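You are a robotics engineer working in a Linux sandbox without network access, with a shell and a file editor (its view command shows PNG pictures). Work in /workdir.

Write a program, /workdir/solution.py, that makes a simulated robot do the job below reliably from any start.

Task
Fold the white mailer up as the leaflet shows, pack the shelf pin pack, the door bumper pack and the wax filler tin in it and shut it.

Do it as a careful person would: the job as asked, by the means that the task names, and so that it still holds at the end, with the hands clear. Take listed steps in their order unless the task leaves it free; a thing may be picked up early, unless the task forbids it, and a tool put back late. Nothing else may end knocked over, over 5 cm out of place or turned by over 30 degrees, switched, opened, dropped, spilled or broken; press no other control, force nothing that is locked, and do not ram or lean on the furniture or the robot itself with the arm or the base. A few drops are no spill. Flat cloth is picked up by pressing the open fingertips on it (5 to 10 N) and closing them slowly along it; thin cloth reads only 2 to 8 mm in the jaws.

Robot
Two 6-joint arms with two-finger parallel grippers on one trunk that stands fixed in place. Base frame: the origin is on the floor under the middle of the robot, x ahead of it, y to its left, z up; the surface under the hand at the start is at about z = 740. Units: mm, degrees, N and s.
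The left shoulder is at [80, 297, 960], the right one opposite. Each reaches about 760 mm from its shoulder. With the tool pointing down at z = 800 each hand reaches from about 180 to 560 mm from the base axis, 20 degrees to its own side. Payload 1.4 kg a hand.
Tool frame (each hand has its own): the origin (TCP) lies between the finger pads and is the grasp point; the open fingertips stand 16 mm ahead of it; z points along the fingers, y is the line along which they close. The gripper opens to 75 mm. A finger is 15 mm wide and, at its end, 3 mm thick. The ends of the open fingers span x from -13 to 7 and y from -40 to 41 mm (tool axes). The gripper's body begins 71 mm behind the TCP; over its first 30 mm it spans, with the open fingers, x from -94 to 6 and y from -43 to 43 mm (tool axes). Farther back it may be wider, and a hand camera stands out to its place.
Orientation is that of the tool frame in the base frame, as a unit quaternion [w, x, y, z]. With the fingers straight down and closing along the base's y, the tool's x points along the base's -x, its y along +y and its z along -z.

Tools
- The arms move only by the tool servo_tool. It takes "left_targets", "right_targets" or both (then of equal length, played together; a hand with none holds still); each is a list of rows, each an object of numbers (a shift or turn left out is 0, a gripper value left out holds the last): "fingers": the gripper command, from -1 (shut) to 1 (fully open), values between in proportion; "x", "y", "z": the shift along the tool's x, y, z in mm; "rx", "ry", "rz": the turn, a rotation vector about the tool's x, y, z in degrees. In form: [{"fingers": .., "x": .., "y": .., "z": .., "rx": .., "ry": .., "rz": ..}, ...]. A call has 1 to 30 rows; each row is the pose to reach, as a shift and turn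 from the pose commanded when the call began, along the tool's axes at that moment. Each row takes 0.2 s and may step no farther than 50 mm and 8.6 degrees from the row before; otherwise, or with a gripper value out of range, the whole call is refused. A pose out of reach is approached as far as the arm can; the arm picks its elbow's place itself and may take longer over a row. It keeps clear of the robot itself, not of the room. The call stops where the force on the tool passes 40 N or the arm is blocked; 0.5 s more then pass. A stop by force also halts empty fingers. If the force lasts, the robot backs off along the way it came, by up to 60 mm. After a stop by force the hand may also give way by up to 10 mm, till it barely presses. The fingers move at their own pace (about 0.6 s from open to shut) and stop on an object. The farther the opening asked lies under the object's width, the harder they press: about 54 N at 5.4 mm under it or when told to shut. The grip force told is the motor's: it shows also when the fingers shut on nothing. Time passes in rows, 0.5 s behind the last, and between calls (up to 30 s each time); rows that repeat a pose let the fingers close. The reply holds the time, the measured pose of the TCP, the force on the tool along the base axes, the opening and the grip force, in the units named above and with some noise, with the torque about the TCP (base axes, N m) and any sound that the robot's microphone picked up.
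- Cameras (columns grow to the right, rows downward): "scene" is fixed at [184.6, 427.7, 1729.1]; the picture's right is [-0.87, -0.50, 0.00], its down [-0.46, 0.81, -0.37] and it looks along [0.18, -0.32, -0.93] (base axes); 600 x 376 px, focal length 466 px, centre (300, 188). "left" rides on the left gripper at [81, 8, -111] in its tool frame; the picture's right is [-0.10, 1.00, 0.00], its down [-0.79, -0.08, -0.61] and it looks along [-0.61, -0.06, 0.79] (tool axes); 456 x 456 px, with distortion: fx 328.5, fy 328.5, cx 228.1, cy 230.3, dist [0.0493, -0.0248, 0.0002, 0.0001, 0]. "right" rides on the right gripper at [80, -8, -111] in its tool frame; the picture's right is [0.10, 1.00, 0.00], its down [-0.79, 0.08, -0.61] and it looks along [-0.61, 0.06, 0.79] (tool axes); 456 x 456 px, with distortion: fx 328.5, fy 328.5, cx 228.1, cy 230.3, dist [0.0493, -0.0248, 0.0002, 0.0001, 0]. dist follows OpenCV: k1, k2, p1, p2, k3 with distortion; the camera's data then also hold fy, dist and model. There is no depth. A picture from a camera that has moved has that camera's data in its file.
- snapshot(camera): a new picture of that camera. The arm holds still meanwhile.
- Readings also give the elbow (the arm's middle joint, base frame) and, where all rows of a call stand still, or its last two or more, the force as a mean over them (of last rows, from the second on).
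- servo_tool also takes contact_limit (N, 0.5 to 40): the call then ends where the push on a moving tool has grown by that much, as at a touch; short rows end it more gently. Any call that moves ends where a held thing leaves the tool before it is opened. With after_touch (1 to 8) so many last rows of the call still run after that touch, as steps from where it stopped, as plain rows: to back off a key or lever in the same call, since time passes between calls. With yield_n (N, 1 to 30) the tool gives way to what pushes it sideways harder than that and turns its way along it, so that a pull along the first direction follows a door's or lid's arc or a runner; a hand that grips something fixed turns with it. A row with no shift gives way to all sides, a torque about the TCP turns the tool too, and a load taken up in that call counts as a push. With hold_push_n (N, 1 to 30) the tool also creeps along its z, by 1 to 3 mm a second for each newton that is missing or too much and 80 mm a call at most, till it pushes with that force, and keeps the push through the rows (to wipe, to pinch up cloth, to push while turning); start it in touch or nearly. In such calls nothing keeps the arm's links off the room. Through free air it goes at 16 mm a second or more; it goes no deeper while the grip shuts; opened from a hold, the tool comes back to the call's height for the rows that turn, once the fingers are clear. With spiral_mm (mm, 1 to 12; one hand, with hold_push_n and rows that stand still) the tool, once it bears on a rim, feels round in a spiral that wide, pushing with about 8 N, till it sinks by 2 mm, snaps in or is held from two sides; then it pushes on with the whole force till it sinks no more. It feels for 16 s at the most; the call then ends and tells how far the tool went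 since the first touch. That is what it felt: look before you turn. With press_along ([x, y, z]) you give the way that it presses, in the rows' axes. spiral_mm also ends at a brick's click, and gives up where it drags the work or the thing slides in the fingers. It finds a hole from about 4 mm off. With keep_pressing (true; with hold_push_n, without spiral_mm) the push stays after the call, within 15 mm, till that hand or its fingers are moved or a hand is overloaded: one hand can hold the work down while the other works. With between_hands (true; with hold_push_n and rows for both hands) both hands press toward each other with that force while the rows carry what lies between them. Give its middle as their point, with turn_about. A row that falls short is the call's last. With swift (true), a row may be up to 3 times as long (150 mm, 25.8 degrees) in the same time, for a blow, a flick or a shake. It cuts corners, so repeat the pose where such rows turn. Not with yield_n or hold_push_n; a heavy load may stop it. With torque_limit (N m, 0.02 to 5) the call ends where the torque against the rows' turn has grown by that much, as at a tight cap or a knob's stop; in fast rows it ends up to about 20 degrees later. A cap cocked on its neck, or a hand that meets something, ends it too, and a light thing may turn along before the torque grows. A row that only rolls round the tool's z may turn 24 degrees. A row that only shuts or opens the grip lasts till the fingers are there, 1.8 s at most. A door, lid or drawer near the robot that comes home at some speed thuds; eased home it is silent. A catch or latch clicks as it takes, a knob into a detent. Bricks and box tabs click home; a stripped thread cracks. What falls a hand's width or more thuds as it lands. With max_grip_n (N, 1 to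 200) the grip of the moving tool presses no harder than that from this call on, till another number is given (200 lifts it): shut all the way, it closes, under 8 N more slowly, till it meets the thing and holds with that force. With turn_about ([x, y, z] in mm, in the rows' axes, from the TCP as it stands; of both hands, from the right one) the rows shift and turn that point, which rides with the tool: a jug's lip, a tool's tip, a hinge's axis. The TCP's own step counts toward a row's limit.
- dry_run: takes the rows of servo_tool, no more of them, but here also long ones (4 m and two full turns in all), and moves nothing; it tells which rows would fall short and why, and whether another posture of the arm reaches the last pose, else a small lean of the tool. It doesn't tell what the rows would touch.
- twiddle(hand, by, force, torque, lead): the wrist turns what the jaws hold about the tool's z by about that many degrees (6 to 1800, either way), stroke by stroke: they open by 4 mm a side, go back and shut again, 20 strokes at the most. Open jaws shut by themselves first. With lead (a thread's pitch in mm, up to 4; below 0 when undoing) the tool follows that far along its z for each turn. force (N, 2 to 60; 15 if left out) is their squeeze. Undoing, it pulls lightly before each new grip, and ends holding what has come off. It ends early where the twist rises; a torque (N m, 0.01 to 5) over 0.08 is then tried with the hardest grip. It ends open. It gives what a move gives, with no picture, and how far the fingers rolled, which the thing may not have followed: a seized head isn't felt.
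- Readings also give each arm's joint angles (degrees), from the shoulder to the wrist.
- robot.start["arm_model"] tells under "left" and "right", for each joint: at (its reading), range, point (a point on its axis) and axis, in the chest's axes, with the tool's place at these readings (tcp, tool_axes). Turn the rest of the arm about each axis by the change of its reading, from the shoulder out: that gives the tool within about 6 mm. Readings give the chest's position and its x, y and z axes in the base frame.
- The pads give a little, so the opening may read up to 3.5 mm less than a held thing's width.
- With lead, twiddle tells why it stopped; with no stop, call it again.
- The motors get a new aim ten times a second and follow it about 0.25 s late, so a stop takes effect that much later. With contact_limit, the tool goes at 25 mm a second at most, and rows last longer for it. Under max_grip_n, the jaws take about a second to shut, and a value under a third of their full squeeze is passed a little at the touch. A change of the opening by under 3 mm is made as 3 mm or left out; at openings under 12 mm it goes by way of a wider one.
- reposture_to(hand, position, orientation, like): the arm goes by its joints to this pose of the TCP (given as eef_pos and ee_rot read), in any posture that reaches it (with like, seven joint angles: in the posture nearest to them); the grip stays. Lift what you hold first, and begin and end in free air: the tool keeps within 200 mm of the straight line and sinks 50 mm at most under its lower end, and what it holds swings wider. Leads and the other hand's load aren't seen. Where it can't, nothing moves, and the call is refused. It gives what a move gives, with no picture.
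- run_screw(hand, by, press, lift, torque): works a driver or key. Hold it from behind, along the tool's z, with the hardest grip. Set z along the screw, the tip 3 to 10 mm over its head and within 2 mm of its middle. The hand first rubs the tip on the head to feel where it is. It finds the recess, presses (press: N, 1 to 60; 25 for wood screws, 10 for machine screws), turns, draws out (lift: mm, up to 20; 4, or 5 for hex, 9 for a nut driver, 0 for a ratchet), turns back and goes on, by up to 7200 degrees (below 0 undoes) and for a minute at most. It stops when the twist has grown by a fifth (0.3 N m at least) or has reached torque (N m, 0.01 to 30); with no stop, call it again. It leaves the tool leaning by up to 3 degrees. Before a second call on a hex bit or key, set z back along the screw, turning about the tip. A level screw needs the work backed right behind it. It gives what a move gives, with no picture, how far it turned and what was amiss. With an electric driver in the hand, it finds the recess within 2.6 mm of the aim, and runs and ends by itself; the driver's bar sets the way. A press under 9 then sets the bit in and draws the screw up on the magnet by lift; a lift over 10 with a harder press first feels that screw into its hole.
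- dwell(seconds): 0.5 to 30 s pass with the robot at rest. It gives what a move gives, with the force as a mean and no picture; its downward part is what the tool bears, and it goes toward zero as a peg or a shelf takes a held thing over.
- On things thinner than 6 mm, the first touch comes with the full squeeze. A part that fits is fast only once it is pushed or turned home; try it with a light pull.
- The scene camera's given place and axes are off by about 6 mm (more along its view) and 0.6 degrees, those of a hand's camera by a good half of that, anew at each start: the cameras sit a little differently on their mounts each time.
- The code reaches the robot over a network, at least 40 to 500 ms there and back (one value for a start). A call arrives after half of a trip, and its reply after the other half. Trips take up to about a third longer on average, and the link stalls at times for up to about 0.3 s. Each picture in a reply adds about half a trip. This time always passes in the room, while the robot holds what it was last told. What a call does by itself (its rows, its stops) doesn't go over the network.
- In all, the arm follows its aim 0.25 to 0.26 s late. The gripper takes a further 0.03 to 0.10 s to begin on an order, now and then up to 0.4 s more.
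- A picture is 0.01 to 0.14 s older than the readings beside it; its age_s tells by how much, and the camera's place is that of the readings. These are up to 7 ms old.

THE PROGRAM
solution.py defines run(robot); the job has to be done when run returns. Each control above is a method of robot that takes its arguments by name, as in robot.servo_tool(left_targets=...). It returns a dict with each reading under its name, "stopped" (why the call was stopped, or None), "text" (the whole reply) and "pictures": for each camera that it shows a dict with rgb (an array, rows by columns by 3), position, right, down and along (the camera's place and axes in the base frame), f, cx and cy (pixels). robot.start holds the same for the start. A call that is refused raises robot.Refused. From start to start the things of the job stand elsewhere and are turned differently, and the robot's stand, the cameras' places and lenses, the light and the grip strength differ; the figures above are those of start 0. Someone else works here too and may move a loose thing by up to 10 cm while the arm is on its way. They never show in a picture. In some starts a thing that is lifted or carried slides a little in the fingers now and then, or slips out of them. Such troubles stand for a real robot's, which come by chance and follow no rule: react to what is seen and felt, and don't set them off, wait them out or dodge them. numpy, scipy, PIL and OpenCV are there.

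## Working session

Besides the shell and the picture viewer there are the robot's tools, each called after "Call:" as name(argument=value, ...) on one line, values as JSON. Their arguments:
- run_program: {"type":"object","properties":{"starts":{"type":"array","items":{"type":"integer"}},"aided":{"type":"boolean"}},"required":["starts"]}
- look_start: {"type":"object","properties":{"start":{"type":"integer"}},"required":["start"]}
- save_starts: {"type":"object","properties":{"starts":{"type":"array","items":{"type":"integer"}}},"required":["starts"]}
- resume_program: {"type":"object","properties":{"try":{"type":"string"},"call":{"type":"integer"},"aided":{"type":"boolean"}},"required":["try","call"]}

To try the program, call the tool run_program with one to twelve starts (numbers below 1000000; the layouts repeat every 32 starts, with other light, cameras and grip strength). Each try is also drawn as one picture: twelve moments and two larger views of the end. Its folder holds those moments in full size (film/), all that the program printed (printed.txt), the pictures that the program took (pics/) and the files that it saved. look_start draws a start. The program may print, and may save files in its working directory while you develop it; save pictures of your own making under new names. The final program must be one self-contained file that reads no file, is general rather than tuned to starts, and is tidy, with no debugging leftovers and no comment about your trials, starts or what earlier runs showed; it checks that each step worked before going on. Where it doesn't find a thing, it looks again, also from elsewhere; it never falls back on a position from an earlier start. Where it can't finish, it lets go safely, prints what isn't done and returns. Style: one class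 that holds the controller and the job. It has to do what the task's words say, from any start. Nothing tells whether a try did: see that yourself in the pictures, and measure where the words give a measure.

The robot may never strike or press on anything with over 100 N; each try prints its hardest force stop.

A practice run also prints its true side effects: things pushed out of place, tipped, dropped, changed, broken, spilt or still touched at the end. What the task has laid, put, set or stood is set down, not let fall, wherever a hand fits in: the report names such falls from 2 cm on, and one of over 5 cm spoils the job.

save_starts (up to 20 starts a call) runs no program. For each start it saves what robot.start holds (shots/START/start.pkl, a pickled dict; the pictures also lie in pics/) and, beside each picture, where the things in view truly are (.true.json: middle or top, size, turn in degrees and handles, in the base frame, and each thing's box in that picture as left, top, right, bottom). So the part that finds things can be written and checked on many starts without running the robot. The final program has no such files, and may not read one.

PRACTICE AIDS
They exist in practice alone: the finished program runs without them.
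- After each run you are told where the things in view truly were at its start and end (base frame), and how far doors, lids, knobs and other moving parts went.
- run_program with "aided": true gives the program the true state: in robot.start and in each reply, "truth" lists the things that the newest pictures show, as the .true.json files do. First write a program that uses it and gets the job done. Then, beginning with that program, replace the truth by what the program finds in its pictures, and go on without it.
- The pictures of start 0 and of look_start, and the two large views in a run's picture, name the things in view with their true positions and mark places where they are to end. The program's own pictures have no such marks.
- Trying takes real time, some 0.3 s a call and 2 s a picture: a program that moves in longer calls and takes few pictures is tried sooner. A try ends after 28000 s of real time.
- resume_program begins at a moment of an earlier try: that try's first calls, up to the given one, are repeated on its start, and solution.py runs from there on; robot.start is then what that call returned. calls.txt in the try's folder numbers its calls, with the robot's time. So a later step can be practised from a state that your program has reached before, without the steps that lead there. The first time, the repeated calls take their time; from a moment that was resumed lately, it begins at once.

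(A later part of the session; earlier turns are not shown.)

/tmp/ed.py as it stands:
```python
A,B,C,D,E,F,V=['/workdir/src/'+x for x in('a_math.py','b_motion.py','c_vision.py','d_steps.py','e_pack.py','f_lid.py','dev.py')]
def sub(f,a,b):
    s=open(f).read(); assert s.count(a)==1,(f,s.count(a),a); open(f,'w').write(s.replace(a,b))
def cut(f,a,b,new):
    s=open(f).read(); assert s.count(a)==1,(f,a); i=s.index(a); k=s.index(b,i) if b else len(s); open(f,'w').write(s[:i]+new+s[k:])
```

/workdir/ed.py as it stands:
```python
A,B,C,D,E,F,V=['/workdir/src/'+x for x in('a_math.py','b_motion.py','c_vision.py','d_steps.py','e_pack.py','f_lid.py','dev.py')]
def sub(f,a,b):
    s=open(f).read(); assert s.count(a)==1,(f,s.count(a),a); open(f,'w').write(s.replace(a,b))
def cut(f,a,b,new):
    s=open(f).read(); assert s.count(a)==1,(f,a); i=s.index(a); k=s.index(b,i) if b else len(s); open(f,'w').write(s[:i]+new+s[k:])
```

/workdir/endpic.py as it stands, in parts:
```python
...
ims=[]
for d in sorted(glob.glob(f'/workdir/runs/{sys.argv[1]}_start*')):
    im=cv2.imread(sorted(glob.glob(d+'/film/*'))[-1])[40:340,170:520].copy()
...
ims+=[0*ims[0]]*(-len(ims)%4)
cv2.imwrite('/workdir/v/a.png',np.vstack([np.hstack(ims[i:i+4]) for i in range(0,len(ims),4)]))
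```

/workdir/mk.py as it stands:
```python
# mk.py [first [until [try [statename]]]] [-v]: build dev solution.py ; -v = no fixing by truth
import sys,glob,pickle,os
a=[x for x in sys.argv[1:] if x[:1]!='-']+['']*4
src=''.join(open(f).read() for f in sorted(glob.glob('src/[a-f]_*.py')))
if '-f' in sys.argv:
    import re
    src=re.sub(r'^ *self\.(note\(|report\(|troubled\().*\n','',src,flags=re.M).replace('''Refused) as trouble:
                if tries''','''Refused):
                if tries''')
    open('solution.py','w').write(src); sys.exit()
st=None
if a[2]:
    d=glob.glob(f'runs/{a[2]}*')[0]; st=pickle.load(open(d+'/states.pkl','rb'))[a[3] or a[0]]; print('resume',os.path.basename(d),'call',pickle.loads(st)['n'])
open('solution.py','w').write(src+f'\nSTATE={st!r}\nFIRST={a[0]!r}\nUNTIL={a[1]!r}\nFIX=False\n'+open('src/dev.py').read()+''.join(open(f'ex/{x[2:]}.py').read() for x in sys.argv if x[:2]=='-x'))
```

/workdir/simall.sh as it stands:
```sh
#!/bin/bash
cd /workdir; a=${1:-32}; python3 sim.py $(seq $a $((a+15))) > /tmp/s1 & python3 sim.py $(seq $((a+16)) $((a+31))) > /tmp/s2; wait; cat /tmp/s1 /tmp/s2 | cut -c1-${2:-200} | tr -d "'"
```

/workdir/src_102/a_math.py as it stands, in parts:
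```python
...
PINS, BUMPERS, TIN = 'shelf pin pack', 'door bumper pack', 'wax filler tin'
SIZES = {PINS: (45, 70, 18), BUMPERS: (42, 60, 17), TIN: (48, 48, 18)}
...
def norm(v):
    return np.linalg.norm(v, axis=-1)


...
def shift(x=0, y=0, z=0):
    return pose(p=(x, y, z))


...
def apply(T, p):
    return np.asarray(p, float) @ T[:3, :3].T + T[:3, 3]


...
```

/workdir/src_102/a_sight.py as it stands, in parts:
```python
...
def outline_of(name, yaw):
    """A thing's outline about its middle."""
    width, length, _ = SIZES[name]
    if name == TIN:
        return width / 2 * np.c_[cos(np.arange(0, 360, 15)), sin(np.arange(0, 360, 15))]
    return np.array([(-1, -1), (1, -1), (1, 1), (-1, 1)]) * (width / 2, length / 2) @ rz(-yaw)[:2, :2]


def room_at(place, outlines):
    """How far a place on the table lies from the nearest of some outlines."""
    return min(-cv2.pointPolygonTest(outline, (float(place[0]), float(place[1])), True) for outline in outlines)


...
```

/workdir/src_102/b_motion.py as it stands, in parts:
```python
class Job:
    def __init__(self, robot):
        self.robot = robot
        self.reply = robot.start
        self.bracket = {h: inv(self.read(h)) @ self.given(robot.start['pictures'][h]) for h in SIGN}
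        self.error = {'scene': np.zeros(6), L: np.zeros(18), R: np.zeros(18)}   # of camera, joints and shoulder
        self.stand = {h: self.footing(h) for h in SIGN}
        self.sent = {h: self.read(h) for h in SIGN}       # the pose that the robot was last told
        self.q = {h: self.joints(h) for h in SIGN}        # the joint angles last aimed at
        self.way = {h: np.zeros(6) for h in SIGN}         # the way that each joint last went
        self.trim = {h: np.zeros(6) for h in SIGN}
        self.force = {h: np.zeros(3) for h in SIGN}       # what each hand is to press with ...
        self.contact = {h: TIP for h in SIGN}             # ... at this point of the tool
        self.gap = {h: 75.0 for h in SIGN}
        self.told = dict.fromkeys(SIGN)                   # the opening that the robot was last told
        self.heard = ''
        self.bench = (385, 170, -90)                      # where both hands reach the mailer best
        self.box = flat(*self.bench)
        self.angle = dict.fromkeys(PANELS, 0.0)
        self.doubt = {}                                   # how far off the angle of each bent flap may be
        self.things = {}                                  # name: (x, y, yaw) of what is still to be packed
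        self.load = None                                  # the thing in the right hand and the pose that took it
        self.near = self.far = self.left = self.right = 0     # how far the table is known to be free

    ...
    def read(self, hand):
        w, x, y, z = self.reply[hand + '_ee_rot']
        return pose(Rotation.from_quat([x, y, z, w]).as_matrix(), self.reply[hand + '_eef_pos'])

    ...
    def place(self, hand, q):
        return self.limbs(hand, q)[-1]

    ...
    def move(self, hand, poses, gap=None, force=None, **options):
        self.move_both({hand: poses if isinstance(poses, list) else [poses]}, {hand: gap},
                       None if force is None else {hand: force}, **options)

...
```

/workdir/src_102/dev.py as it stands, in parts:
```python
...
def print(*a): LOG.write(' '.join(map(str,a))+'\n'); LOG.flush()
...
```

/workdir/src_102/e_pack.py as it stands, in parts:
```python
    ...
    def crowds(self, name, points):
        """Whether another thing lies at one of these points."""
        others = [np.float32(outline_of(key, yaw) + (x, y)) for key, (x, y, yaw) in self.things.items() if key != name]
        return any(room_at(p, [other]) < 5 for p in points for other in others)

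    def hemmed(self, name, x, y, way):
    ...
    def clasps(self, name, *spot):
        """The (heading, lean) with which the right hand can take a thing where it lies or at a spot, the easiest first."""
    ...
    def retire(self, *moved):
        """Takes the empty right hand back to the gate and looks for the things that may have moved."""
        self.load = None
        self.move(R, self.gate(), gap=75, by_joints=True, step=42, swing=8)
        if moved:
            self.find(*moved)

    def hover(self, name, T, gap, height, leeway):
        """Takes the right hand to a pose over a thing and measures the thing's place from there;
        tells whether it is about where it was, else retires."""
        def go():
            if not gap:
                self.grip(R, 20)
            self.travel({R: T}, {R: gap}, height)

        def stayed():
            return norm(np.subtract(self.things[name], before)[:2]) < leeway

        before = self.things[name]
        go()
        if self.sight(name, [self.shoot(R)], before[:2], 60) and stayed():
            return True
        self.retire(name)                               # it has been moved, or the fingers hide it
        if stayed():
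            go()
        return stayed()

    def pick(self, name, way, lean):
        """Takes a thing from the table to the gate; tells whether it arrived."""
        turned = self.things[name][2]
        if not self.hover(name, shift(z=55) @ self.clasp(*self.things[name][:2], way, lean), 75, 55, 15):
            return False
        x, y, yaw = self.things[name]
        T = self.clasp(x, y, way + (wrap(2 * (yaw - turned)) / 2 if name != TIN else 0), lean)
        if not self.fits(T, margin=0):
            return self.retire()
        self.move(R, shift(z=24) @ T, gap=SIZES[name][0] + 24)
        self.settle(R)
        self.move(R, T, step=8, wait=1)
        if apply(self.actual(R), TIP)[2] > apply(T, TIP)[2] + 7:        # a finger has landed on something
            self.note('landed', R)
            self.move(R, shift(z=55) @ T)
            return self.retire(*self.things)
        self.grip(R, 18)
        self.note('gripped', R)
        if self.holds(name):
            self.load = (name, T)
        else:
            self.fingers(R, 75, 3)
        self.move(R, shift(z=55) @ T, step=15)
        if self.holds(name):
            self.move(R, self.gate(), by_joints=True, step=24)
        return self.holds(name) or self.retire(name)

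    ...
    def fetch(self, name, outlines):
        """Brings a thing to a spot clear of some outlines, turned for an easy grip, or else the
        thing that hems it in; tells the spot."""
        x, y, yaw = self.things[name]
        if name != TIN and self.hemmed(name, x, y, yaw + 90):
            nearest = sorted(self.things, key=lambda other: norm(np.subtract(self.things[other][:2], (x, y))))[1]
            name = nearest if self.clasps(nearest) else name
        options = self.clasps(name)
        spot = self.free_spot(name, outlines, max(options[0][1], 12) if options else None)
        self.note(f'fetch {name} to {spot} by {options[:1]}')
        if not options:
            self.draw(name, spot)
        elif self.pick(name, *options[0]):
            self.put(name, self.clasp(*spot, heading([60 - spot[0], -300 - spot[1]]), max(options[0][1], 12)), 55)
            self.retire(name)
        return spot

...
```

```bash
cd /workdir && cat > sidepic.py <<'E'
# sidepic.py RUN : last right-camera picture of each start
import sys,glob,cv2,numpy as np
ims=[]
for d in sorted(glob.glob(f'/workdir/runs/{sys.argv[1]}_start*')):
    im=cv2.imread(sorted(glob.glob(d+'/pics/*_right.png'),key=lambda p:int(p.split('/')[-1].split('_')[0]))[-1])[:270].copy()
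    n=open(d+'/calls.txt').read().split('\n')[-60:]; k=sum('dwell' in l for l in n[-45:])
    cv2.putText(im,d.split('start')[1]+f' dw{k}',(3,16),0,.6,(0,255,255),2); ims.append(im)
ims+=[0*ims[0]]*(-len(ims)%4)
cv2.imwrite('/workdir/v/a.png',np.vstack([np.hstack(ims[i:i+4]) for i in range(0,len(ims),4)]))
E
python3 sidepic.py 102
```

```text
(no output)
```

View /workdir/v/a.png

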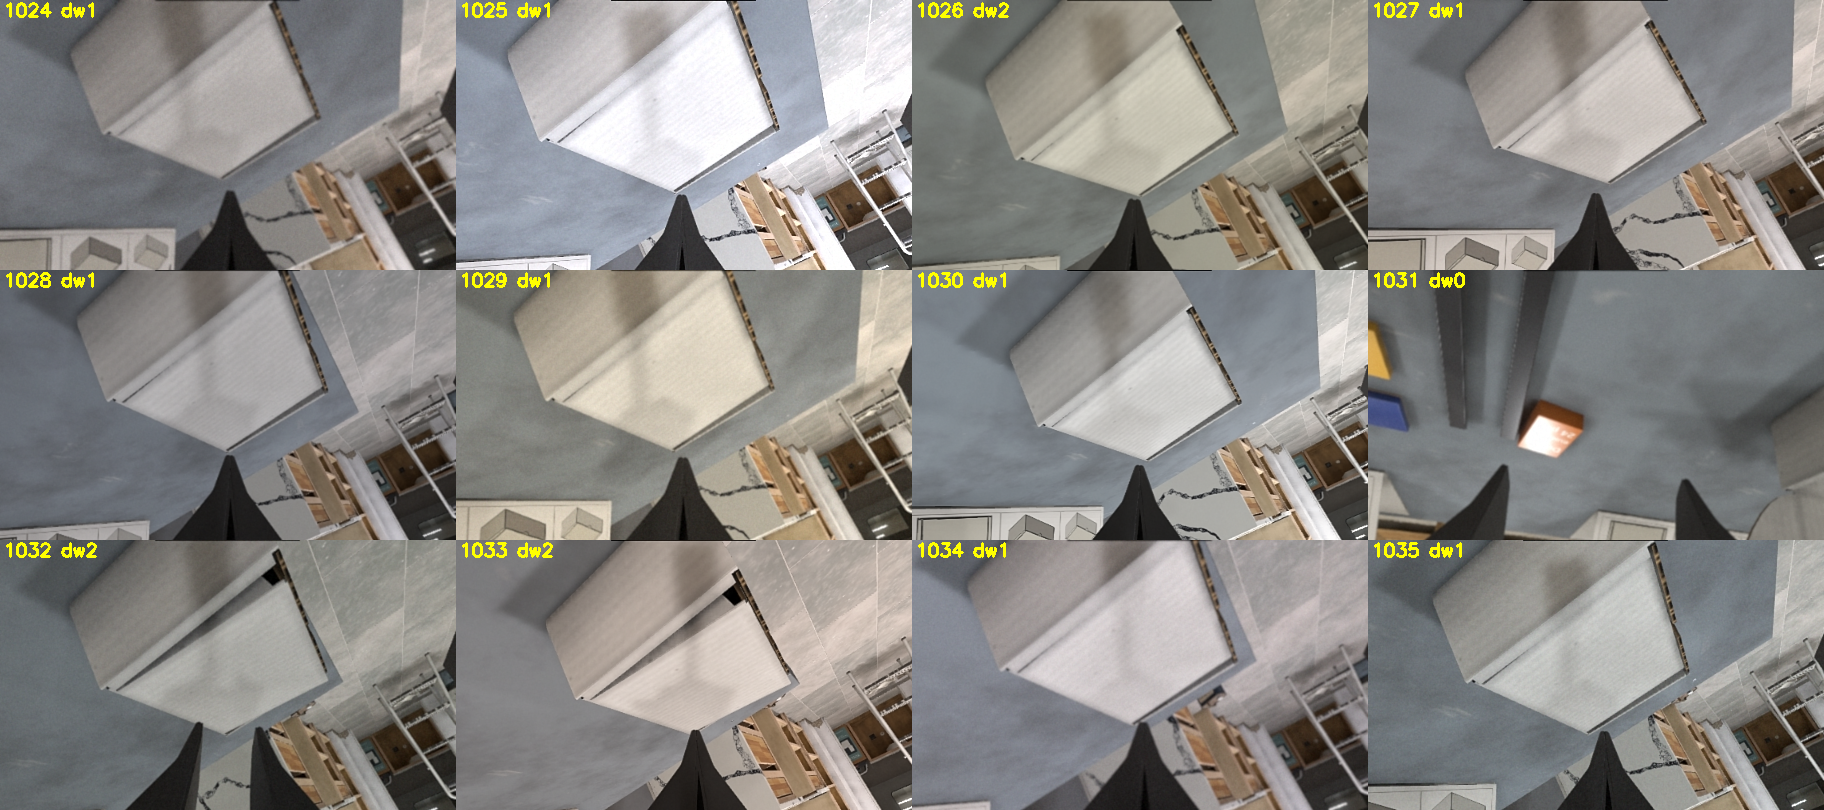

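```bash
cd /workdir; python3 - <<'E'
import glob,cv2,numpy as np
d='runs/102_start1031'
ps=sorted(glob.glob(d+'/pics/*_right.png'),key=lambda p:int(p.split('/')[-1].split('_')[0]))
print([p.split('/')[-1][:-10] for p in ps])
print(open(d+'/calls.txt').read().count('snapshot'))
L=[l.split() for l in open(d+'/calls.txt')]
print(''.join(l[3][:2].replace('se','.').replace('sn','o').replace('dw','D') for l in L[440:]))
E
```

```text
['000', '027', '030', '033', '035', '038', '040', '043', '050', '056', '068', '072', '081', '144', '310', '336', '380', '391', '421', '423', '425', '442', '447', '456', '458', '466', '468', '476', '478', '486', '488', '496', '498', '506', '508', '516', '518', '526', '528', '536', '538', '546', '574', '576', '578', '581', '590', '592', '600', '602', '610', '612', '620', '622', '630', '632', '640', '642', '650', '652', '660', '662', '670', '672', '680', '708', '710', '712', '720', '722', '730', '732', '740', '742', '750', '752', '760', '762', '770', '772', '780', '782', '790', '792', '800', '802', '810', '838', '840', '842', '845', '854', '856', '864', '866', '874', '876', '884', '886', '894', '896', '904', '906', '914', '916', '924', '926', '934', '936', '944']
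264
.oo.o......oo.o......oo.o......oo.o......oo.o......oo.o......oo.o......oo.......o.oooo.oo..........oooo.o.oo.......oo.o......oo.o......oo.o......oo.o......oo.o......oo.o......oo.o......oo.o......oo.o......oo.......o.oooo.oo..........oooo.o......oo.o......oo.o......oo.o......oo.o......oo.o......oo.o......oo.o......oo.o......oo.o......oo.......o.oooo.oo..........oooo.o.oo.......oo.o......oo.o......oo.o......oo.o......oo.o......oo.o......oo.o......oo.o......oo.o......oo.......
```

```bash
cd /workdir && python3 - <<'E'
import glob,cv2,numpy as np
d='runs/102_start1031/pics/'
ims=[]
for n in ('056','068','072','442','447','456','458','466'):
    im=cv2.imread(d+n+'_right.png')[:330].copy(); cv2.putText(im,n,(3,16),0,.6,(0,255,255),2); ims.append(im)
cv2.imwrite('v/a.png',np.vstack([np.hstack(ims[:4]),np.hstack(ims[4:])]))
E
```

```text
(no output)
```

View /workdir/v/a.png

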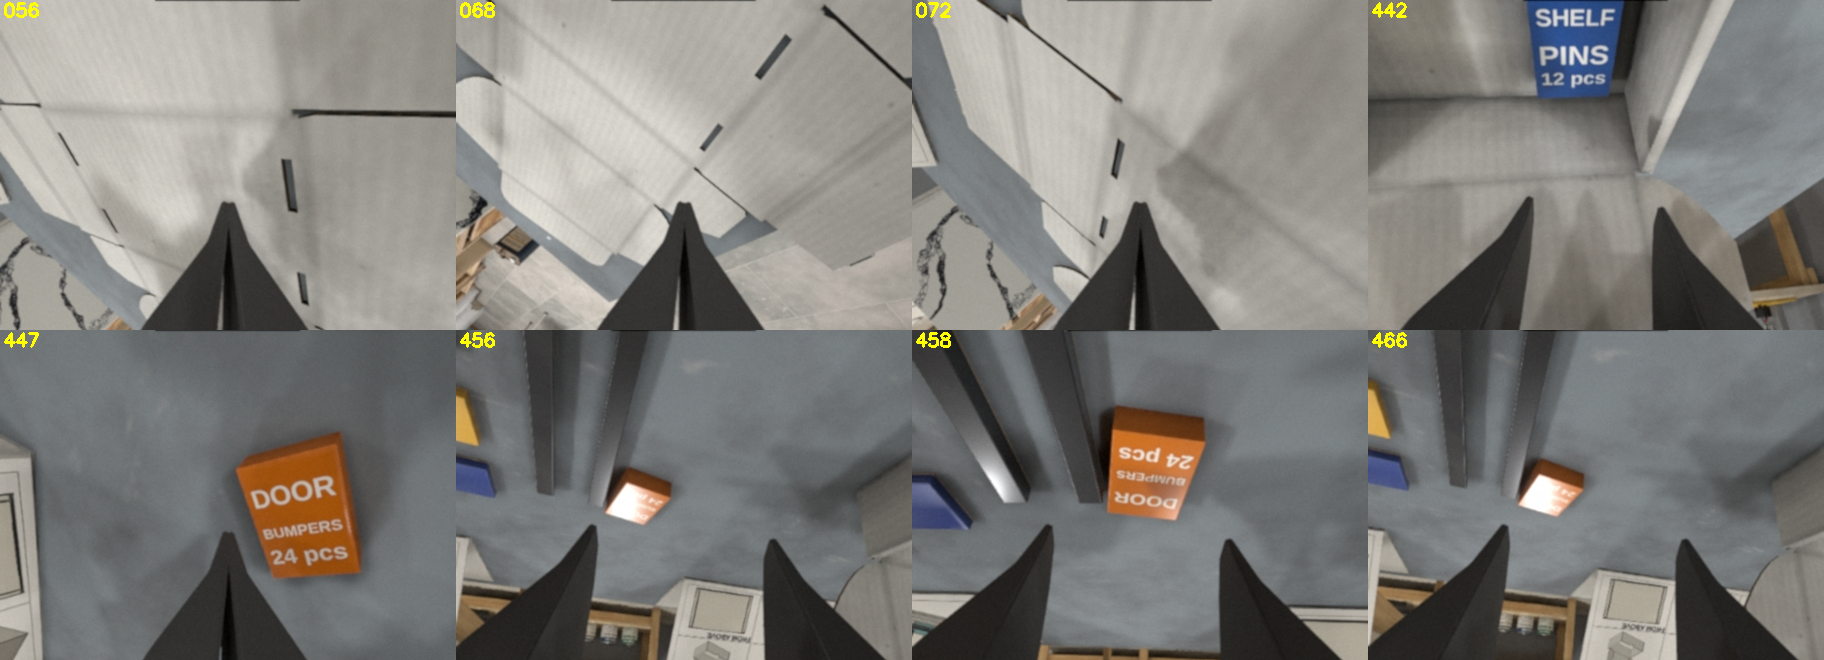

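```bash
cd /workdir && python3 - <<'E'
from ed import *
sub(B,"        self.load = None                                  # the thing","        self.bumps = []                                   # outlines of places where a finger could not get down\n        self.load = None                                  # the thing")
sub(E,"""        \"\"\"Whether another thing lies at one of these points.\"\"\"
        others = [np.float32(outline_of(key, yaw) + (x, y)) for key, (x, y, yaw) in self.things.items() if key != name]
        return any(room_at(p, [other]) < 5 for p in points for other in others)
""","""        \"\"\"Whether something else lies at one of these points.\"\"\"
        others = [np.float32(outline_of(key, yaw) + (x, y)) for key, (x, y, yaw) in self.things.items() if key != name]
        return any(room_at(p, [other]) < 5 for p in points for other in others + self.bumps)
""")
sub(E,"""            self.move(R, shift(z=55) @ T)
            return self.retire(*self.things)
""","""            self.move(R, shift(z=55) @ T)
            self.retire(*self.things)
            if self.lies_near(name, (x, y), 12):                        # and not on the thing itself
                self.bumps += [np.float32(outline_of(TIN, 0) / 3 + apply(T, (0, side * (SIZES[name][0] / 2 + 12), 16))[:2])
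                               for side in (1, -1)]
            return False
""")
sub(E,"""    def hover(self""","""    def lies_near(self, name, place, leeway):
        return norm(np.subtract(self.things[name][:2], place[:2])) < leeway

    def hover(self""")
sub(E,"""        def stayed():
            return norm(np.subtract(self.things[name], before)[:2]) < leeway

""","")
sub(E,"before[:2], 60) and stayed():","before[:2], 60) and self.lies_near(name, before, leeway):")
sub(E,"""        if stayed():
            go()
        return stayed()
""","""        if self.lies_near(name, before, leeway):
            go()
        return self.lies_near(name, before, leeway)
""")
sub(E,"""            nearest = sorted(self.things, key=lambda other: norm(np.subtract(self.things[other][:2], (x, y))))[1]
            name = nearest if self.clasps(nearest) else name
""","""            name = next((other for other in self.things if self.lies_near(other, (x, y), 85) and self.clasps(other)), name)
""")
E
grep -n "def room_at" -A6 src/a_*.py | cut -c1-150; grep -n "def outline_of" -A8 src/a_*.py | cut -c1-150
python3 - <<'E'
import glob,re
for d in sorted(glob.glob('/workdir/runs/0[5-9]*')):
    try: t=open(d+'/log.txt').read()
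    except: continue
    if '== lid' not in t or 'pressed' not in t.split('== lid')[1] and 'look shut' not in t and 'look step_lid' not in t: continue
    t=t.split('== lid')[1]
    tk=[int(x) for x in re.findall(r'tuck:(\d+)',t)]; ld=[int(x) for x in re.findall(r' lid:(-?\d+)',t)]
    if tk and (max(tk)>=135 or ld[-1]<89): print(d[14:],max(tk),ld[-4:],end=' | ')
E
```

```text
src/a_sight.py:131:def room_at(place, outlines):
src/a_sight.py-132-    """How far a place on the table lies from the nearest of some outlines."""
src/a_sight.py-133-    return min(-cv2.pointPolygonTest(outline, (float(place[0]), float(place[1])), True) for outline in outlines)
src/a_sight.py-134-
src/a_sight.py-135-
src/a_sight.py-136-class Trouble(Exception):
src/a_sight.py-137-    """A step cannot be carried out or did not work."""
src/a_sight.py:123:def outline_of(name, yaw):
src/a_sight.py-124-    """A thing's outline about its middle."""
src/a_sight.py-125-    width, length, _ = SIZES[name]
src/a_sight.py-126-    if name == TIN:
src/a_sight.py-127-        return width / 2 * np.c_[cos(np.arange(0, 360, 15)), sin(np.arange(0, 360, 15))]
src/a_sight.py-128-    return np.array([(-1, -1), (1, -1), (1, 1), (-1, 1)]) * (width / 2, length / 2) @ rz(-yaw)[:2, :2]
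src/a_sight.py-129-
src/a_sight.py-130-
src/a_sight.py-131-def room_at(place, outlines):
054_start105 135 [74, 71, 87, 91] | 054_start107 93 [54, 82, 87, 54] | 054_start118 137 [74, 70, 86, 91] | 054_start125 96 [55, 53, 59, 52] | 055_start155 135 [76, 74, 88, 91] | 056_start156 139 [72, 77, 75, 91] | 056_start168 136 [76, 74, 90, 91] | 058_start189 135 [57, 76, 88, 91] | 063_start200 136 [75, 72, 87, 91] | 067_start230 24 [-1, 1, -1, 5] | 070_start233 135 [55, 74, 86, 91] | 075_start237 135 [70, 68, 84, 91] | 077_start1014 146 [70, 77, 74, 90] | 078_start1014 145 [42, 64, 73, 90] | 080_start1014 136 [72, 77, 73, 91] | 081_start1014 138 [76, 75, 91, 82] | 090_start1014 134 [72, 75, 91, 85] | 093_start243 141 [74, 69, 85, 91] | 093_start248 139 [53, 72, 87, 91] | 
```

```bash
cd /workdir; python3 mk.py && timeout 500 ./simall.sh 32 2>&1 | grep -v 'lid  *panel -1' | grep -vE '^#[0-9]+ ok' | cut -c1-160 | head
```

```text
   pack         panel 4 (put:1616 r tuck body);
   front_ears   clear -0 (twist:1241 );
```

Call:
run_program(starts=[1031,1032,1033,1026], aided=true)

```text
start 1031: the program ran to its end; ended at 1312 s after 636 calls; force stops 0; side effects: none; picture: runs/103_start1031/film.png
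truly, at the start (base frame, mm): white mailer middle [521.0, 139.0, 741.0], turned 40.0 degrees; shelf pin pack middle [424.0, -130.0, 749.0], turned 85.0 degrees; white mailer inside top [518.0, 142.0, 743.0], turned 40.0 degrees; door bumper pack middle [589.0, -86.0, 748.0], turned -136.0 degrees; wax filler tin middle [267.0, -66.0, 749.0], turned 30.0 degrees; white mailer left back ear middle [371.0, 135.0, 741.0], turned to 0.0 degrees (shut 90.0, open 0.0); white mailer left lid wing middle [319.0, 215.0, 741.0], turned to 0.0 degrees (shut 90.0, open 0.0); white mailer back wall middle [461.0, 211.0, 741.0], turned to -0.0 degrees (shut 90.0, open 0.0); white mailer lid middle [402.0, 282.0, 741.0], turned to -0.0 degrees (shut 90.0, open 0.0); white mailer left inner wall middle [369.0, 13.0, 741.0], turned to 0.0 degrees (shut 90.0, open 0.0); white mailer left outer wall middle [423.0, 58.0, 741.0], turned to 0.0 degrees (shut 90.0, open 0.0); white mailer left wall top middle [396.0, 36.0, 741.0], turned to 0.0 degrees (shut 90.0, open 0.0); black liner middle [450.0, -185.0, 747.0], turned 0.0 degrees; black liner middle [450.0, -230.0, 747.0], turned 0.0 degrees; white mailer tuck flap middle [345.0, 351.0, 741.0], turned to -0.0 degrees (shut 90.0, open 0.0); white mailer left front ear middle [489.0, -8.0, 741.0], turned to -0.0 degrees (shut 90.0, open 0.0)
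truly, at the end (base frame, mm): spin cap middle [320.0, -461.0, 755.0], turned 0.0 degrees; spin cap middle [320.0, -395.0, 755.0], turned 0.0 degrees; blue square tile middle [335.0, -300.0, 745.0], turned -90.0 degrees; teal oblong tile middle [345.0, -685.0, 745.0], turned 0.0 degrees; yellow square tile middle [413.0, -300.0, 745.0], turned -90.0 degrees; white oblong tile middle [345.0, -763.0, 745.0], turned 0.0 degrees; setting board middle [505.0, -495.0, 766.0], turned -90.0 degrees; white oblong tile middle [473.0, -685.0, 745.0], turned 0.0 degrees; yellow square tile middle [491.0, -300.0, 745.0], turned -90.0 degrees; black liner middle [450.0, -230.0, 747.0], turned 0.0 degrees
truly, parts that move: white mailer left back ear turns from 90 (shut) to 0 (open) degrees: 0 at the start, 0 to 153.6 on the way, 89.5 at the end; white mailer left lid wing turns from 90 (shut) to 0 (open) degrees: 0 at the start, -0.4 to 149.2 on the way, 89.1 at the end; white mailer back wall turns from 90 (shut) to 0 (open) degrees: -0 at the start, -0.4 to 91.2 on the way, 91 at the end; white mailer lid turns from 90 (shut) to 0 (open) degrees: -0 at the start, -6.7 to 91.2 on the way, 91.2 at the end; white mailer left inner wall turns from 90 (shut) to 0 (open) degrees: 0 at the start, 0 to 136.6 on the way, 97.7 at the end; white mailer left outer wall turns from 90 (shut) to 0 (open) degrees: 0 at the start, -0.3 to 90.5 on the way, 89.6 at the end; white mailer left wall top turns from 90 (shut) to 0 (open) degrees: 0 at the start, -0.3 to 84.9 on the way, 81.6 at the end; white mailer tuck flap turns from 90 (shut) to 0 (open) degrees: -0 at the start, -16 to 129.3 on the way, 88.5 at the end

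start 1032: the program ran to its end; ended at 1156 s after 633 calls; force stops 0; side effects: none; picture: runs/103_start1032/film.png
truly, at the start (base frame, mm): white mailer middle [546.0, 96.0, 741.0], turned 24.0 degrees; shelf pin pack middle [578.0, -115.0, 749.0], turned 97.0 degrees; white mailer inside top [544.0, 100.0, 743.0], turned 24.0 degrees; door bumper pack middle [357.0, -129.0, 748.0], turned -51.0 degrees; wax filler tin middle [366.0, -211.0, 749.0], turned -95.0 degrees; white mailer left inner wall middle [365.0, 17.0, 741.0], turned to 0.0 degrees (shut 90.0, open 0.0); white mailer left wall top middle [398.0, 31.0, 741.0], turned to 0.0 degrees (shut 90.0, open 0.0); white mailer left back ear middle [401.0, 134.0, 741.0], turned to 0.0 degrees (shut 90.0, open 0.0); white mailer left outer wall middle [431.0, 46.0, 741.0], turned to 0.0 degrees (shut 90.0, open 0.0); white mailer left lid wing middle [374.0, 225.0, 741.0], turned to 0.0 degrees (shut 90.0, open 0.0); black liner middle [500.0, -285.0, 747.0], turned 0.0 degrees; white mailer left front ear middle [475.0, -36.0, 741.0], turned to -0.0 degrees (shut 90.0, open 0.0); black liner middle [500.0, -330.0, 747.0], turned 0.0 degrees; white mailer back wall middle [508.0, 182.0, 741.0], turned to -0.0 degrees (shut 90.0, open 0.0); blue square tile middle [385.0, -400.0, 745.0], turned -90.0 degrees; white mailer lid middle [471.0, 267.0, 741.0], turned to -0.0 degrees (shut 90.0, open 0.0)
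truly, at the end (base frame, mm): spin cap middle [370.0, -495.0, 755.0], turned 0.0 degrees; spin cap middle [370.0, -561.0, 755.0], turned 0.0 degrees; blue square tile middle [385.0, -400.0, 745.0], turned -90.0 degrees; yellow square tile middle [463.0, -400.0, 745.0], turned -90.0 degrees; black liner middle [500.0, -330.0, 747.0], turned 0.0 degrees; teal oblong tile middle [395.0, -785.0, 745.0], turned 0.0 degrees; yellow square tile middle [541.0, -400.0, 745.0], turned -90.0 degrees; black liner middle [500.0, -285.0, 747.0], turned 0.0 degrees; setting board middle [555.0, -595.0, 766.0], turned -90.0 degrees
truly, parts that move: white mailer left inner wall turns from 90 (shut) to 0 (open) degrees: 0 at the start, 0 to 136.3 on the way, 99.6 at the end; white mailer left wall top turns from 90 (shut) to 0 (open) degrees: 0 at the start, -0.5 to 83.1 on the way, 79.7 at the end; white mailer left back ear turns from 90 (shut) to 0 (open) degrees: 0 at the start, 0 to 153.5 on the way, 89.5 at the end; white mailer left outer wall turns from 90 (shut) to 0 (open) degrees: 0 at the start, -0.1 to 90.4 on the way, 89.7 at the end; white mailer left lid wing turns from 90 (shut) to 0 (open) degrees: 0 at the start, 0 to 152.3 on the way, 90.3 at the end; white mailer left front ear turns from 90 (shut) to 0 (open) degrees: -0 at the start, -41.4 to 153.6 on the way, 89.6 at the end; white mailer back wall turns from 90 (shut) to 0 (open) degrees: -0 at the start, -0.4 to 91.2 on the way, 90.7 at the end; white mailer lid turns from 90 (shut) to 0 (open) degrees: -0 at the start, -6.6 to 91.5 on the way, 84.4 at the end

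start 1033: the program ran to its end; ended at 2091 s after 1194 calls; force stops 2, the hardest at 40 N; side effects: wj mailer right back ear is still touched; wj mailer left side is still touched; wj mailer left inner is still touched; wj mailer right front ear is still touched; picture: runs/103_start1033/film.png
truly, at the start (base frame, mm): white mailer middle [476.0, 113.0, 741.0], turned -71.0 degrees; shelf pin pack middle [548.0, -201.0, 749.0], turned -153.0 degrees; white mailer inside top [480.0, 115.0, 743.0], turned -71.0 degrees; door bumper pack middle [669.0, -42.0, 748.0], turned -179.0 degrees; wax filler tin middle [645.0, -194.0, 749.0], turned -119.0 degrees; white mailer left front ear middle [350.0, 194.0, 741.0], turned to -0.0 degrees (shut 90.0, open 0.0); white mailer front wall middle [387.0, 83.0, 741.0], turned to 0.0 degrees (shut 90.0, open 0.0); white mailer left outer wall middle [435.0, 233.0, 741.0], turned to 0.0 degrees (shut 90.0, open 0.0); white mailer left wall top middle [423.0, 267.0, 741.0], turned to 0.0 degrees (shut 90.0, open 0.0); white mailer left inner wall middle [412.0, 300.0, 741.0], turned to 0.0 degrees (shut 90.0, open 0.0); white mailer left back ear middle [525.0, 255.0, 741.0], turned to 0.0 degrees (shut 90.0, open 0.0); spin cap middle [420.0, -495.0, 755.0], turned 0.0 degrees; white mailer right front ear middle [426.0, -28.0, 741.0], turned to -0.0 degrees (shut 90.0, open 0.0); white mailer back wall middle [565.0, 144.0, 741.0], turned to -0.0 degrees (shut 90.0, open 0.0); spin cap middle [420.0, -561.0, 755.0], turned 0.0 degrees; blue square tile middle [435.0, -400.0, 745.0], turned -90.0 degrees
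truly, at the end (base frame, mm): white mailer middle [396.0, 119.0, 741.0], turned -90.0 degrees; shelf pin pack middle [548.0, -201.0, 749.0], turned -153.0 degrees; white mailer inside top [400.0, 119.0, 743.0], turned -90.0 degrees; door bumper pack middle [454.0, -147.0, 748.0], turned -167.0 degrees; wax filler tin middle [645.0, -194.0, 749.0], turned -119.0 degrees; white mailer left front ear middle [362.0, 209.0, 772.0], turned to 89.8 degrees (shut 90.0, open 0.0); white mailer left wall top middle [395.0, 208.0, 807.0], turned to 75.7 degrees (shut 90.0, open 0.0); white mailer left inner wall middle [396.0, 205.0, 776.0], turned to 104.5 degrees (shut 90.0, open 0.0); white mailer left outer wall middle [395.0, 212.0, 774.0], turned to 90.3 degrees (shut 90.0, open 0.0); white mailer right outer wall middle [397.0, -7.0, 742.0], turned to 0.5 degrees (shut 90.0, open 0.0); white mailer right front ear middle [364.0, 26.0, 772.0], turned to 85.3 degrees (shut 90.0, open 0.0); white mailer right wall top middle [397.0, -43.0, 742.0], turned to -1.2 degrees (shut 90.0, open 0.0); white mailer back wall middle [459.0, 119.0, 774.0], turned to 87.3 degrees (shut 90.0, open 0.0); white mailer front wall middle [335.0, 118.0, 774.0], turned to 91.2 degrees (shut 90.0, open 0.0); white mailer right lid wing middle [462.0, 13.0, 867.0], turned to 7.9 degrees (shut 90.0, open 0.0); white mailer right inner wall middle [398.0, -78.0, 747.0], turned to 9.4 degrees (shut 90.0, open 0.0)
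truly, parts that move: white mailer left front ear turns from 90 (shut) to 0 (open) degrees: -0 at the start, -39.9 to 153.6 on the way, 89.8 at the end; white mailer front wall turns from 90 (shut) to 0 (open) degrees: 0 at the start, 0 to 151.3 on the way, 91.2 at the end; white mailer left outer wall turns from 90 (shut) to 0 (open) degrees: 0 at the start, -2.1 to 90.5 on the way, 90.3 at the end; white mailer left wall top turns from 90 (shut) to 0 (open) degrees: 0 at the start, -0.3 to 81.2 on the way, 75.7 at the end; white mailer left inner wall turns from 90 (shut) to 0 (open) degrees: 0 at the start, 0 to 124.9 on the way, 104.5 at the end; white mailer left back ear turns from 90 (shut) to 0 (open) degrees: 0 at the start, 0 to 153.6 on the way, 89.9 at the end; white mailer right front ear turns from 90 (shut) to 0 (open) degrees: -0 at the start, -39.9 to 153.6 on the way, 85.3 at the end; white mailer back wall turns from 90 (shut) to 0 (open) degrees: -0 at the start, -20.8 to 88.9 on the way, 87.3 at the end

start 1026: the program ran to its end; ended at 1265 s after 651 calls; force stops 0; side effects: none; picture: runs/103_start1026/film.png
truly, at the start (base frame, mm): white mailer middle [385.0, 131.0, 741.0], turned -88.0 degrees; shelf pin pack middle [647.0, -148.0, 749.0], turned -142.0 degrees; white mailer inside top [389.0, 132.0, 743.0], turned -88.0 degrees; door bumper pack middle [521.0, -132.0, 748.0], turned -54.0 degrees; wax filler tin middle [406.0, -170.0, 749.0], turned -44.0 degrees; white mailer front wall middle [291.0, 127.0, 741.0], turned to 0.0 degrees (shut 90.0, open 0.0); white mailer left outer wall middle [379.0, 257.0, 741.0], turned to 0.0 degrees (shut 90.0, open 0.0); white mailer left front ear middle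 [287.0, 245.0, 741.0], turned to -0.0 degrees (shut 90.0, open 0.0); black liner middle [450.0, -235.0, 747.0], turned 0.0 degrees; white mailer right inner wall middle [393.0, -66.0, 741.0], turned to 0.0 degrees (shut 90.0, open 0.0); white mailer left wall top middle [378.0, 293.0, 741.0], turned to 0.0 degrees (shut 90.0, open 0.0); white mailer back wall middle [479.0, 135.0, 741.0], turned to -0.0 degrees (shut 90.0, open 0.0); black liner middle [450.0, -280.0, 747.0], turned 0.0 degrees; white mailer left back ear middle [472.0, 253.0, 741.0], turned to 0.0 degrees (shut 90.0, open 0.0); white mailer right wall top middle [391.0, -30.0, 741.0], turned to 0.0 degrees (shut 90.0, open 0.0); white mailer left inner wall middle [376.0, 328.0, 741.0], turned to 0.0 degrees (shut 90.0, open 0.0)
truly, at the end (base frame, mm): spin cap middle [320.0, -511.0, 755.0], turned 0.0 degrees; spin cap middle [320.0, -445.0, 755.0], turned 0.0 degrees; blue square tile middle [335.0, -350.0, 745.0], turned -90.0 degrees; yellow square tile middle [413.0, -350.0, 745.0], turned -90.0 degrees; teal oblong tile middle [345.0, -735.0, 745.0], turned 0.0 degrees; setting board middle [505.0, -545.0, 766.0], turned -90.0 degrees; yellow square tile middle [491.0, -350.0, 745.0], turned -90.0 degrees; black liner middle [450.0, -280.0, 747.0], turned 0.0 degrees; white oblong tile middle [345.0, -813.0, 745.0], turned 0.0 degrees; black liner middle [450.0, -235.0, 747.0], turned 0.0 degrees; white oblong tile middle [473.0, -735.0, 745.0], turned 0.0 degrees
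truly, parts that move: white mailer front wall turns from 90 (shut) to 0 (open) degrees: 0 at the start, 0 to 150 on the way, 89.4 at the end; white mailer left outer wall turns from 90 (shut) to 0 (open) degrees: 0 at the start, -0.2 to 90.4 on the way, 89.6 at the end; white mailer left front ear turns from 90 (shut) to 0 (open) degrees: -0 at the start, -34.4 to 153.5 on the way, 89.5 at the end; white mailer right inner wall turns from 90 (shut) to 0 (open) degrees: 0 at the start, 0 to 137.6 on the way, 99.1 at the end; white mailer left wall top turns from 90 (shut) to 0 (open) degrees: 0 at the start, -0.4 to 83.8 on the way, 80.8 at the end; white mailer back wall turns from 90 (shut) to 0 (open) degrees: -0 at the start, -0.4 to 91.2 on the way, 91 at the end; white mailer left back ear turns from 90 (shut) to 0 (open) degrees: 0 at the start, 0 to 153.6 on the way, 89.5 at the end; white mailer right wall top turns from 90 (shut) to 0 (open) degrees: 0 at the start, -0.3 to 83 on the way, 80.2 at the end
```

```bash
cd /workdir; for d in runs/103_*; do echo "# ${d:5}"; grep -E 'TROUBLE|landed|File|== lid' $d/log.txt | cut -c1-120 | head -6;  sed -n '/== lid/,$p' $d/log.txt | grep -E '\((15, 120|18, 135|18, 140|36, 132|62, 128|74, 112)|pressed|look' | head -14 | sed -E 's/^\[[0-9]+\] //; s/ B\([^)]*\)//' | cut -c1-100; done
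```

```text
# 103_start1026
[421] landed r [265 249 19] e[1 8 14] F[1 -7 4] g68.8/0
== lid [595] t=1139
(15, 120, 23, 6) l [2 18 163] e[2 -3 4] F[0 -3 3] g41.0/0 tuck:114
(18, 135, 35) l [2 28 160] e[2 8 11] F[1 1 6] g28.2/2 lid:10 tuck:130
(18, 140, 36) l [2 30 156] e[2 8 9] F[1 0 4] g25.6/1 tuck:137
(36, 132, 36) l [3 9 141] e[3 12 10] F[1 4 2] g29.8/4 lid:24
(62, 128, 36) l [3 -22 109] e[3 4 11] F[0 -1 4] g32.0/4 lid:51 tuck:135
(74, 112, 36) l [2 -36 79] e[2 -1 1] F[0 1 3] g40.0/2 lid:72 tuck:118
pressed l [-7 -48 63] e[-4 1 -5] F[1 0 14] g58.2/0 lid:91 tuck:89
look shut_lid 0.59 e[ 1.3  8.2 -0. ] 
look step_lid 0.76 lid=84(-7~2) 
look shut_lid 0.78 e[ 1.6 -8.7  0.2] lid=88(-3~2) 
pressed l [-4 -59 64] e[-4 -7 -4] F[-1 -2 18] g58.2/0
look shut_lid 0.76 e[ 1.  -4.7  0.5] tuck=88(-3~0)  lid:88 tuck:91
look step_lid 0.79 lid=88(-1~2) tuck=88(-3~0) 
# 103_start1031
[437] landed r [280 145 12] e[0 2 7] F[0 1 5] g65.9/0
== lid [580] t=1180
(15, 120, 23, 6) l [1 23 170] e[1 0 10] F[-2 -4 3] g40.3/1 tuck:104
(18, 135, 35) l [2 25 162] e[2 3 13] F[-1 -2 5] g29.6/2 lid:12 tuck:116
(18, 140, 36) l [1 26 156] e[1 2 8] F[1 -2 7] g26.6/2 lid:14 tuck:128
(36, 132, 36) l [2 6 143] e[2 8 10] F[1 3 3] g31.1/2 lid:25
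(62, 128, 36) l [1 -27 104] e[1 -2 6] F[0 0 3] g33.7/2 lid:56 tuck:124
(74, 112, 36) l [-1 -39 76] e[-1 -4 -2] F[1 0 2] g41.8/2 lid:73 tuck:106
pressed l [-9 -51 61] e[-12 -6 -13] F[1 0 10] g58.5/0 lid:91 tuck:89
look shut_lid 0.72 e[ 2.3 12.9 -0. ] 
look step_lid 0.65 e[0.9 4.2 0.1] lid=86(-5~2) 
look shut_lid 0.84 lid=87(-4~2) 
pressed l [-4 -58 60] e[-4 -7 -7] F[-1 0 17] g58.5/0
look shut_lid 0.79 
look step_lid 0.72 e[ 0.4  5.3 -0.2] lid=89(-2~8) 
# 103_start1032
== lid [561] t=996
(15, 120, 23, 6) l [3 22 163] e[3 -1 4] F[-1 -2 4] g40.3/0 tuck:115
(18, 135, 35) l [3 30 157] e[3 8 8] F[-1 -3 4] g27.8/2 lid:9 tuck:133
(18, 140, 36) l [3 32 154] e[3 9 6] F[0 1 4] g26.7/1 tuck:139
(36, 132, 36) l [2 11 141] e[2 13 8] F[0 3 3] g31.3/2 lid:21
(62, 128, 36) l [4 -24 103] e[4 2 5] F[0 2 2] g32.5/3 lid:54 tuck:134
(74, 112, 36) l [4 -36 75] e[4 -1 -4] F[0 2 2] g40.6/3 lid:74 tuck:119
pressed l [-7 -43 64] e[-5 3 -8] F[-1 -1 15] g57.7/0 lid:91 tuck:88
look shut_lid 0.73 e[1.1 6.2 0.5] tuck=88(-4~0)  lid:88 tuck:92
look step_lid 0.85 lid=85(-3~2) tuck=88(-4~0) 
look shut_lid 0.83 e[ 0.6 -3.  -0.6] tuck=88(-4~0) 
pressed l [-3 -52 63] e[-3 -1 -5] F[-2 -2 17] g57.4/0 lid:92 tuck:88
look shut_lid 0.77 e[ 1.  -2.1 -0.1] lid=91(+6~0) tuck=88(-6~0)  lid:85 tuck:94
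look step_lid 0.79 e[ 0.8  3.3 -0.1] lid=85(+1~2) tuck=88(-6~0) 
look shut_lid 0.83 tuck=88(-6~0) 
# 103_start1033
  [388] TROUBLE the left side is not between the fingers @ latch:1359 roll_side:1345 lock:1386
  [412] TROUBLE stopped in row 4 (left hand): the arm was blocked; the commanded pose is now the measured one @ fingers:
  [435] TROUBLE stopped in row 4 (left hand): the arm was blocked; the commanded pose is now the measured one @ fingers:
  [457] TROUBLE stopped in row 7 (left hand): the arm was blocked; the commanded pose is now the measured one @ roll_sid
  [460] TROUBLE stopped in row 7 (left hand): the arm was blocked; the commanded pose is now the measured one @ roll_sid
  [521] TROUBLE stopped in row 8 (left hand): the force on the tool passed its limit at 40 N (the readings are from afte
```

```bash
cd /workdir; sed -n '/== left_side/,$p' runs/103_start1033/log.txt | head -34 | cut -c1-150; echo; sed -n '/== left_side/,/== right/p' runs/103_start1032/log.txt | grep -A9 lifted | cut -c1-130
```

```text
== left_side [328] t=617
[331] look hold_down 0.83 
[337] look raise_back 0.70 ri=28(+5~2)  B(365,172,-89,10) back:-1 ri:22
[339] gripped l [-90 85 22] e[-2 -6 -5] F[1 0 1] g2.1/58 lbe:90
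[340] raised 80 l [-91 57 48] e[-3 6 9] F[-1 1 4] g2.1/58 B(361,172,-88,20) lbe:91 back:55 ri:8
[346] look raise_back 0.72 back=40(+14~2) ri=28(+14~2)  B(361,173,-88,16) back:26 ri:13
[349] look raise_back 0.73 back=41(+15~2) ri=28(+15~2) 
[351] gripped l [-91 59 35] e[-1 -8 -6] F[0 -2 0] g2.1/58 B(361,173,-88,14) back:20 ri:16
[352] raised 44 l [-92 37 34] e[-3 3 3] F[-1 2 3] g2.1/59 B(355,173,-87,22) back:66 ri:0
[357] look hand_over 0.71 back=90(+17~4) rw=0(-10~0) lbe=91(+5~2)  B(333,169,-82,9) lbe:86 back:73 ri:4 rw:10
[361] look hand_over 0.65 e[-6.  -3.5  2.3] back=90(+17~4) rw=0(-10~0) lbe=91(+5~2) 
[363] gripped r [92 36 30] e[2 1 -1] F[0 0 0] g2.1/58 rbe:86
[367] held r [93 35 23] e[3 -2 -10] F[2 -1 9] g2.1/58 B(419,173,-94,0) back:77 lw:-2
[371] look lift_side 0.78 e[ 2.1 -1.1 -0.1] ri=28(+17~2) rbe=91(+4~2) rw=0(-10~0) li=29(+1~2)  front:89 ri:11
[375] look lift_side 0.75 ri=28(+17~2) rbe=91(+4~2) rw=0(-10~0) 
[377] gripped l [-194 -5 22] e[1 -5 0] F[-1 1 -1] g2.3/30 lt:2 li:31
[378] lifted (104, 24) l [-100 -5 106] e[-9 -5 -2] F[-3 -4 0] g2.3/30 B(418,173,-93,2) lo:76 li:27 back:79 ro:1
[384] look roll_side 0.69 ri=28(+17~2) rbe=91(+4~2) rw=0(-10~0) lo=42(+0~6)? li=29(-0~6)  B(420,174,-94,0) lo:41 li:29 back:77
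[386] rolled l [-79 27 37] e[2 3 10] F[1 -4 8] g33.6/17 lo:90 lt:17 li:124 lbe:90
  [388] TROUBLE the left side is not between the fingers @ latch:1359 roll_side:1345 lock:1386
[391] then l [-88 35 37] e[2 11 20] F[-1 -5 15] g17.9/40 B(425,176,-96,1) lt:45 li:118 back:80 rbe:84
[391] then r [93 32 23] e[3 -2 -11] F[0 0 7] g2.1/58
[400] look anew 0.78 ri=28(+17~2) rfe=94(+3~2) rbe=91(+4~2) rw=0(-10~0) lo=50(+0~20)? lt=30(+0~12)? li=75(+4~12)  B(422,174,-94,0) lo:51 lt:26 li:71 b
[403] look anew 0.74 ri=28(+17~2) rfe=94(+3~2) rbe=91(+4~2) rw=0(-10~0) lo=51(+0~2)? lt=30(+4~12) li=75(+4~12) 
[406] look lift_side 0.81 ri=28(+17~2) rfe=94(+3~2) rbe=91(+4~2) rw=0(-10~0) lt=30(+4~12) li=75(+4~12) 
[408] look roll_side 0.80 ri=28(+17~2) rfe=94(+3~2) rbe=91(+4~2) rw=0(-10~0) lt=30(+4~12) li=75(+4~12) 
[410] rolled l [-86 59 68] e[-5 35 41] F[-1 -2 9] g30.4/3 B(426,175,-97,4) lo:84 lt:22 li:86 lbe:130 rfe:90 back:83 rbe:84
  [412] !! stopped in row 4 (left hand): the arm was blocked; the commanded pose  
  [412] TROUBLE stopped in row 4 (left hand): the arm was blocked; the commanded pose is now the measured one @ fingers:549 grip:558 latch:1358 roll_s
[415] then l [-99 78 78] e[0 0 0] F[0 0 -1] g0.0/41 B(425,175,-96,0) lo:53 lt:26 li:76 lbe:91 back:79
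[415] then r [92 35 25] e[0 0 0] F[-1 0 0] g2.1/58
[423] look anew 0.85 e[ 3.3 -3.9 -0.6] ri=28(+17~2) rfe=94(+4~2) rw=0(-10~0) lo=50(+0~20)? lt=30(+0~12)? li=75(+4~12)  B(419,172,-92,1) lo:51 li:71 rb
[426] look anew 0.75 ri=28(+17~2) rfe=94(+4~2) rw=0(-10~0) lo=53(+1~2) lt=30(+4~12) li=75(+4~12) 
[429] look lift_side 0.86 e[ 2.3 -2.7 -0.8] ri=28(+17~2) rfe=94(+4~2) rw=0(-10~0) lt=30(+4~12) li=75(+4~12) 

[346] lifted (104, 24) l [-99 -2 105] e[-8 -2 -3] F[-2 -3 -1] g2.3/31 B(415,198,-91,1) li:27 lo:76
[352] look roll_side 0.61 e[ 2.7 -1.  -0.1] rbe=92(+4~2) lo=42(+0~6)? li=29(-1~6)  B(417,199,-92,0) li:30 lo:41
[354] rolled l [-80 30 33] e[1 6 5] F[2 1 1] g31.0/0 li:136 lt:10 lo:90 lfe:90
  [355] !! stopped in row 7 (left hand): the held thing left the tool; the comman 
[357] clamped l [-91 24 18] e[-1 0 0] F[1 1 3] g8.1/46 B(419,199,-92,0) li:122 lt:58 rbe:88
[361] 6 l [-89 27 16] e[2 -3 -1] F[0 -5 11] g15.4/0 li:109 lt:64
[362] jaws l [-91 28 15] e[0 -3 -2] F[-1 -5 10] g9.3/2 li:112 lt:68
[363] 13 l [-92 27 14] e[-1 -4 -2] F[1 -6 16] g9.3/3 li:102 lt:78
  [364] !!  click, click
[364] 18 l [-91 27 14] e[0 -4 -2] F[0 -8 24] g9.3/2 li:98 lt:82
```

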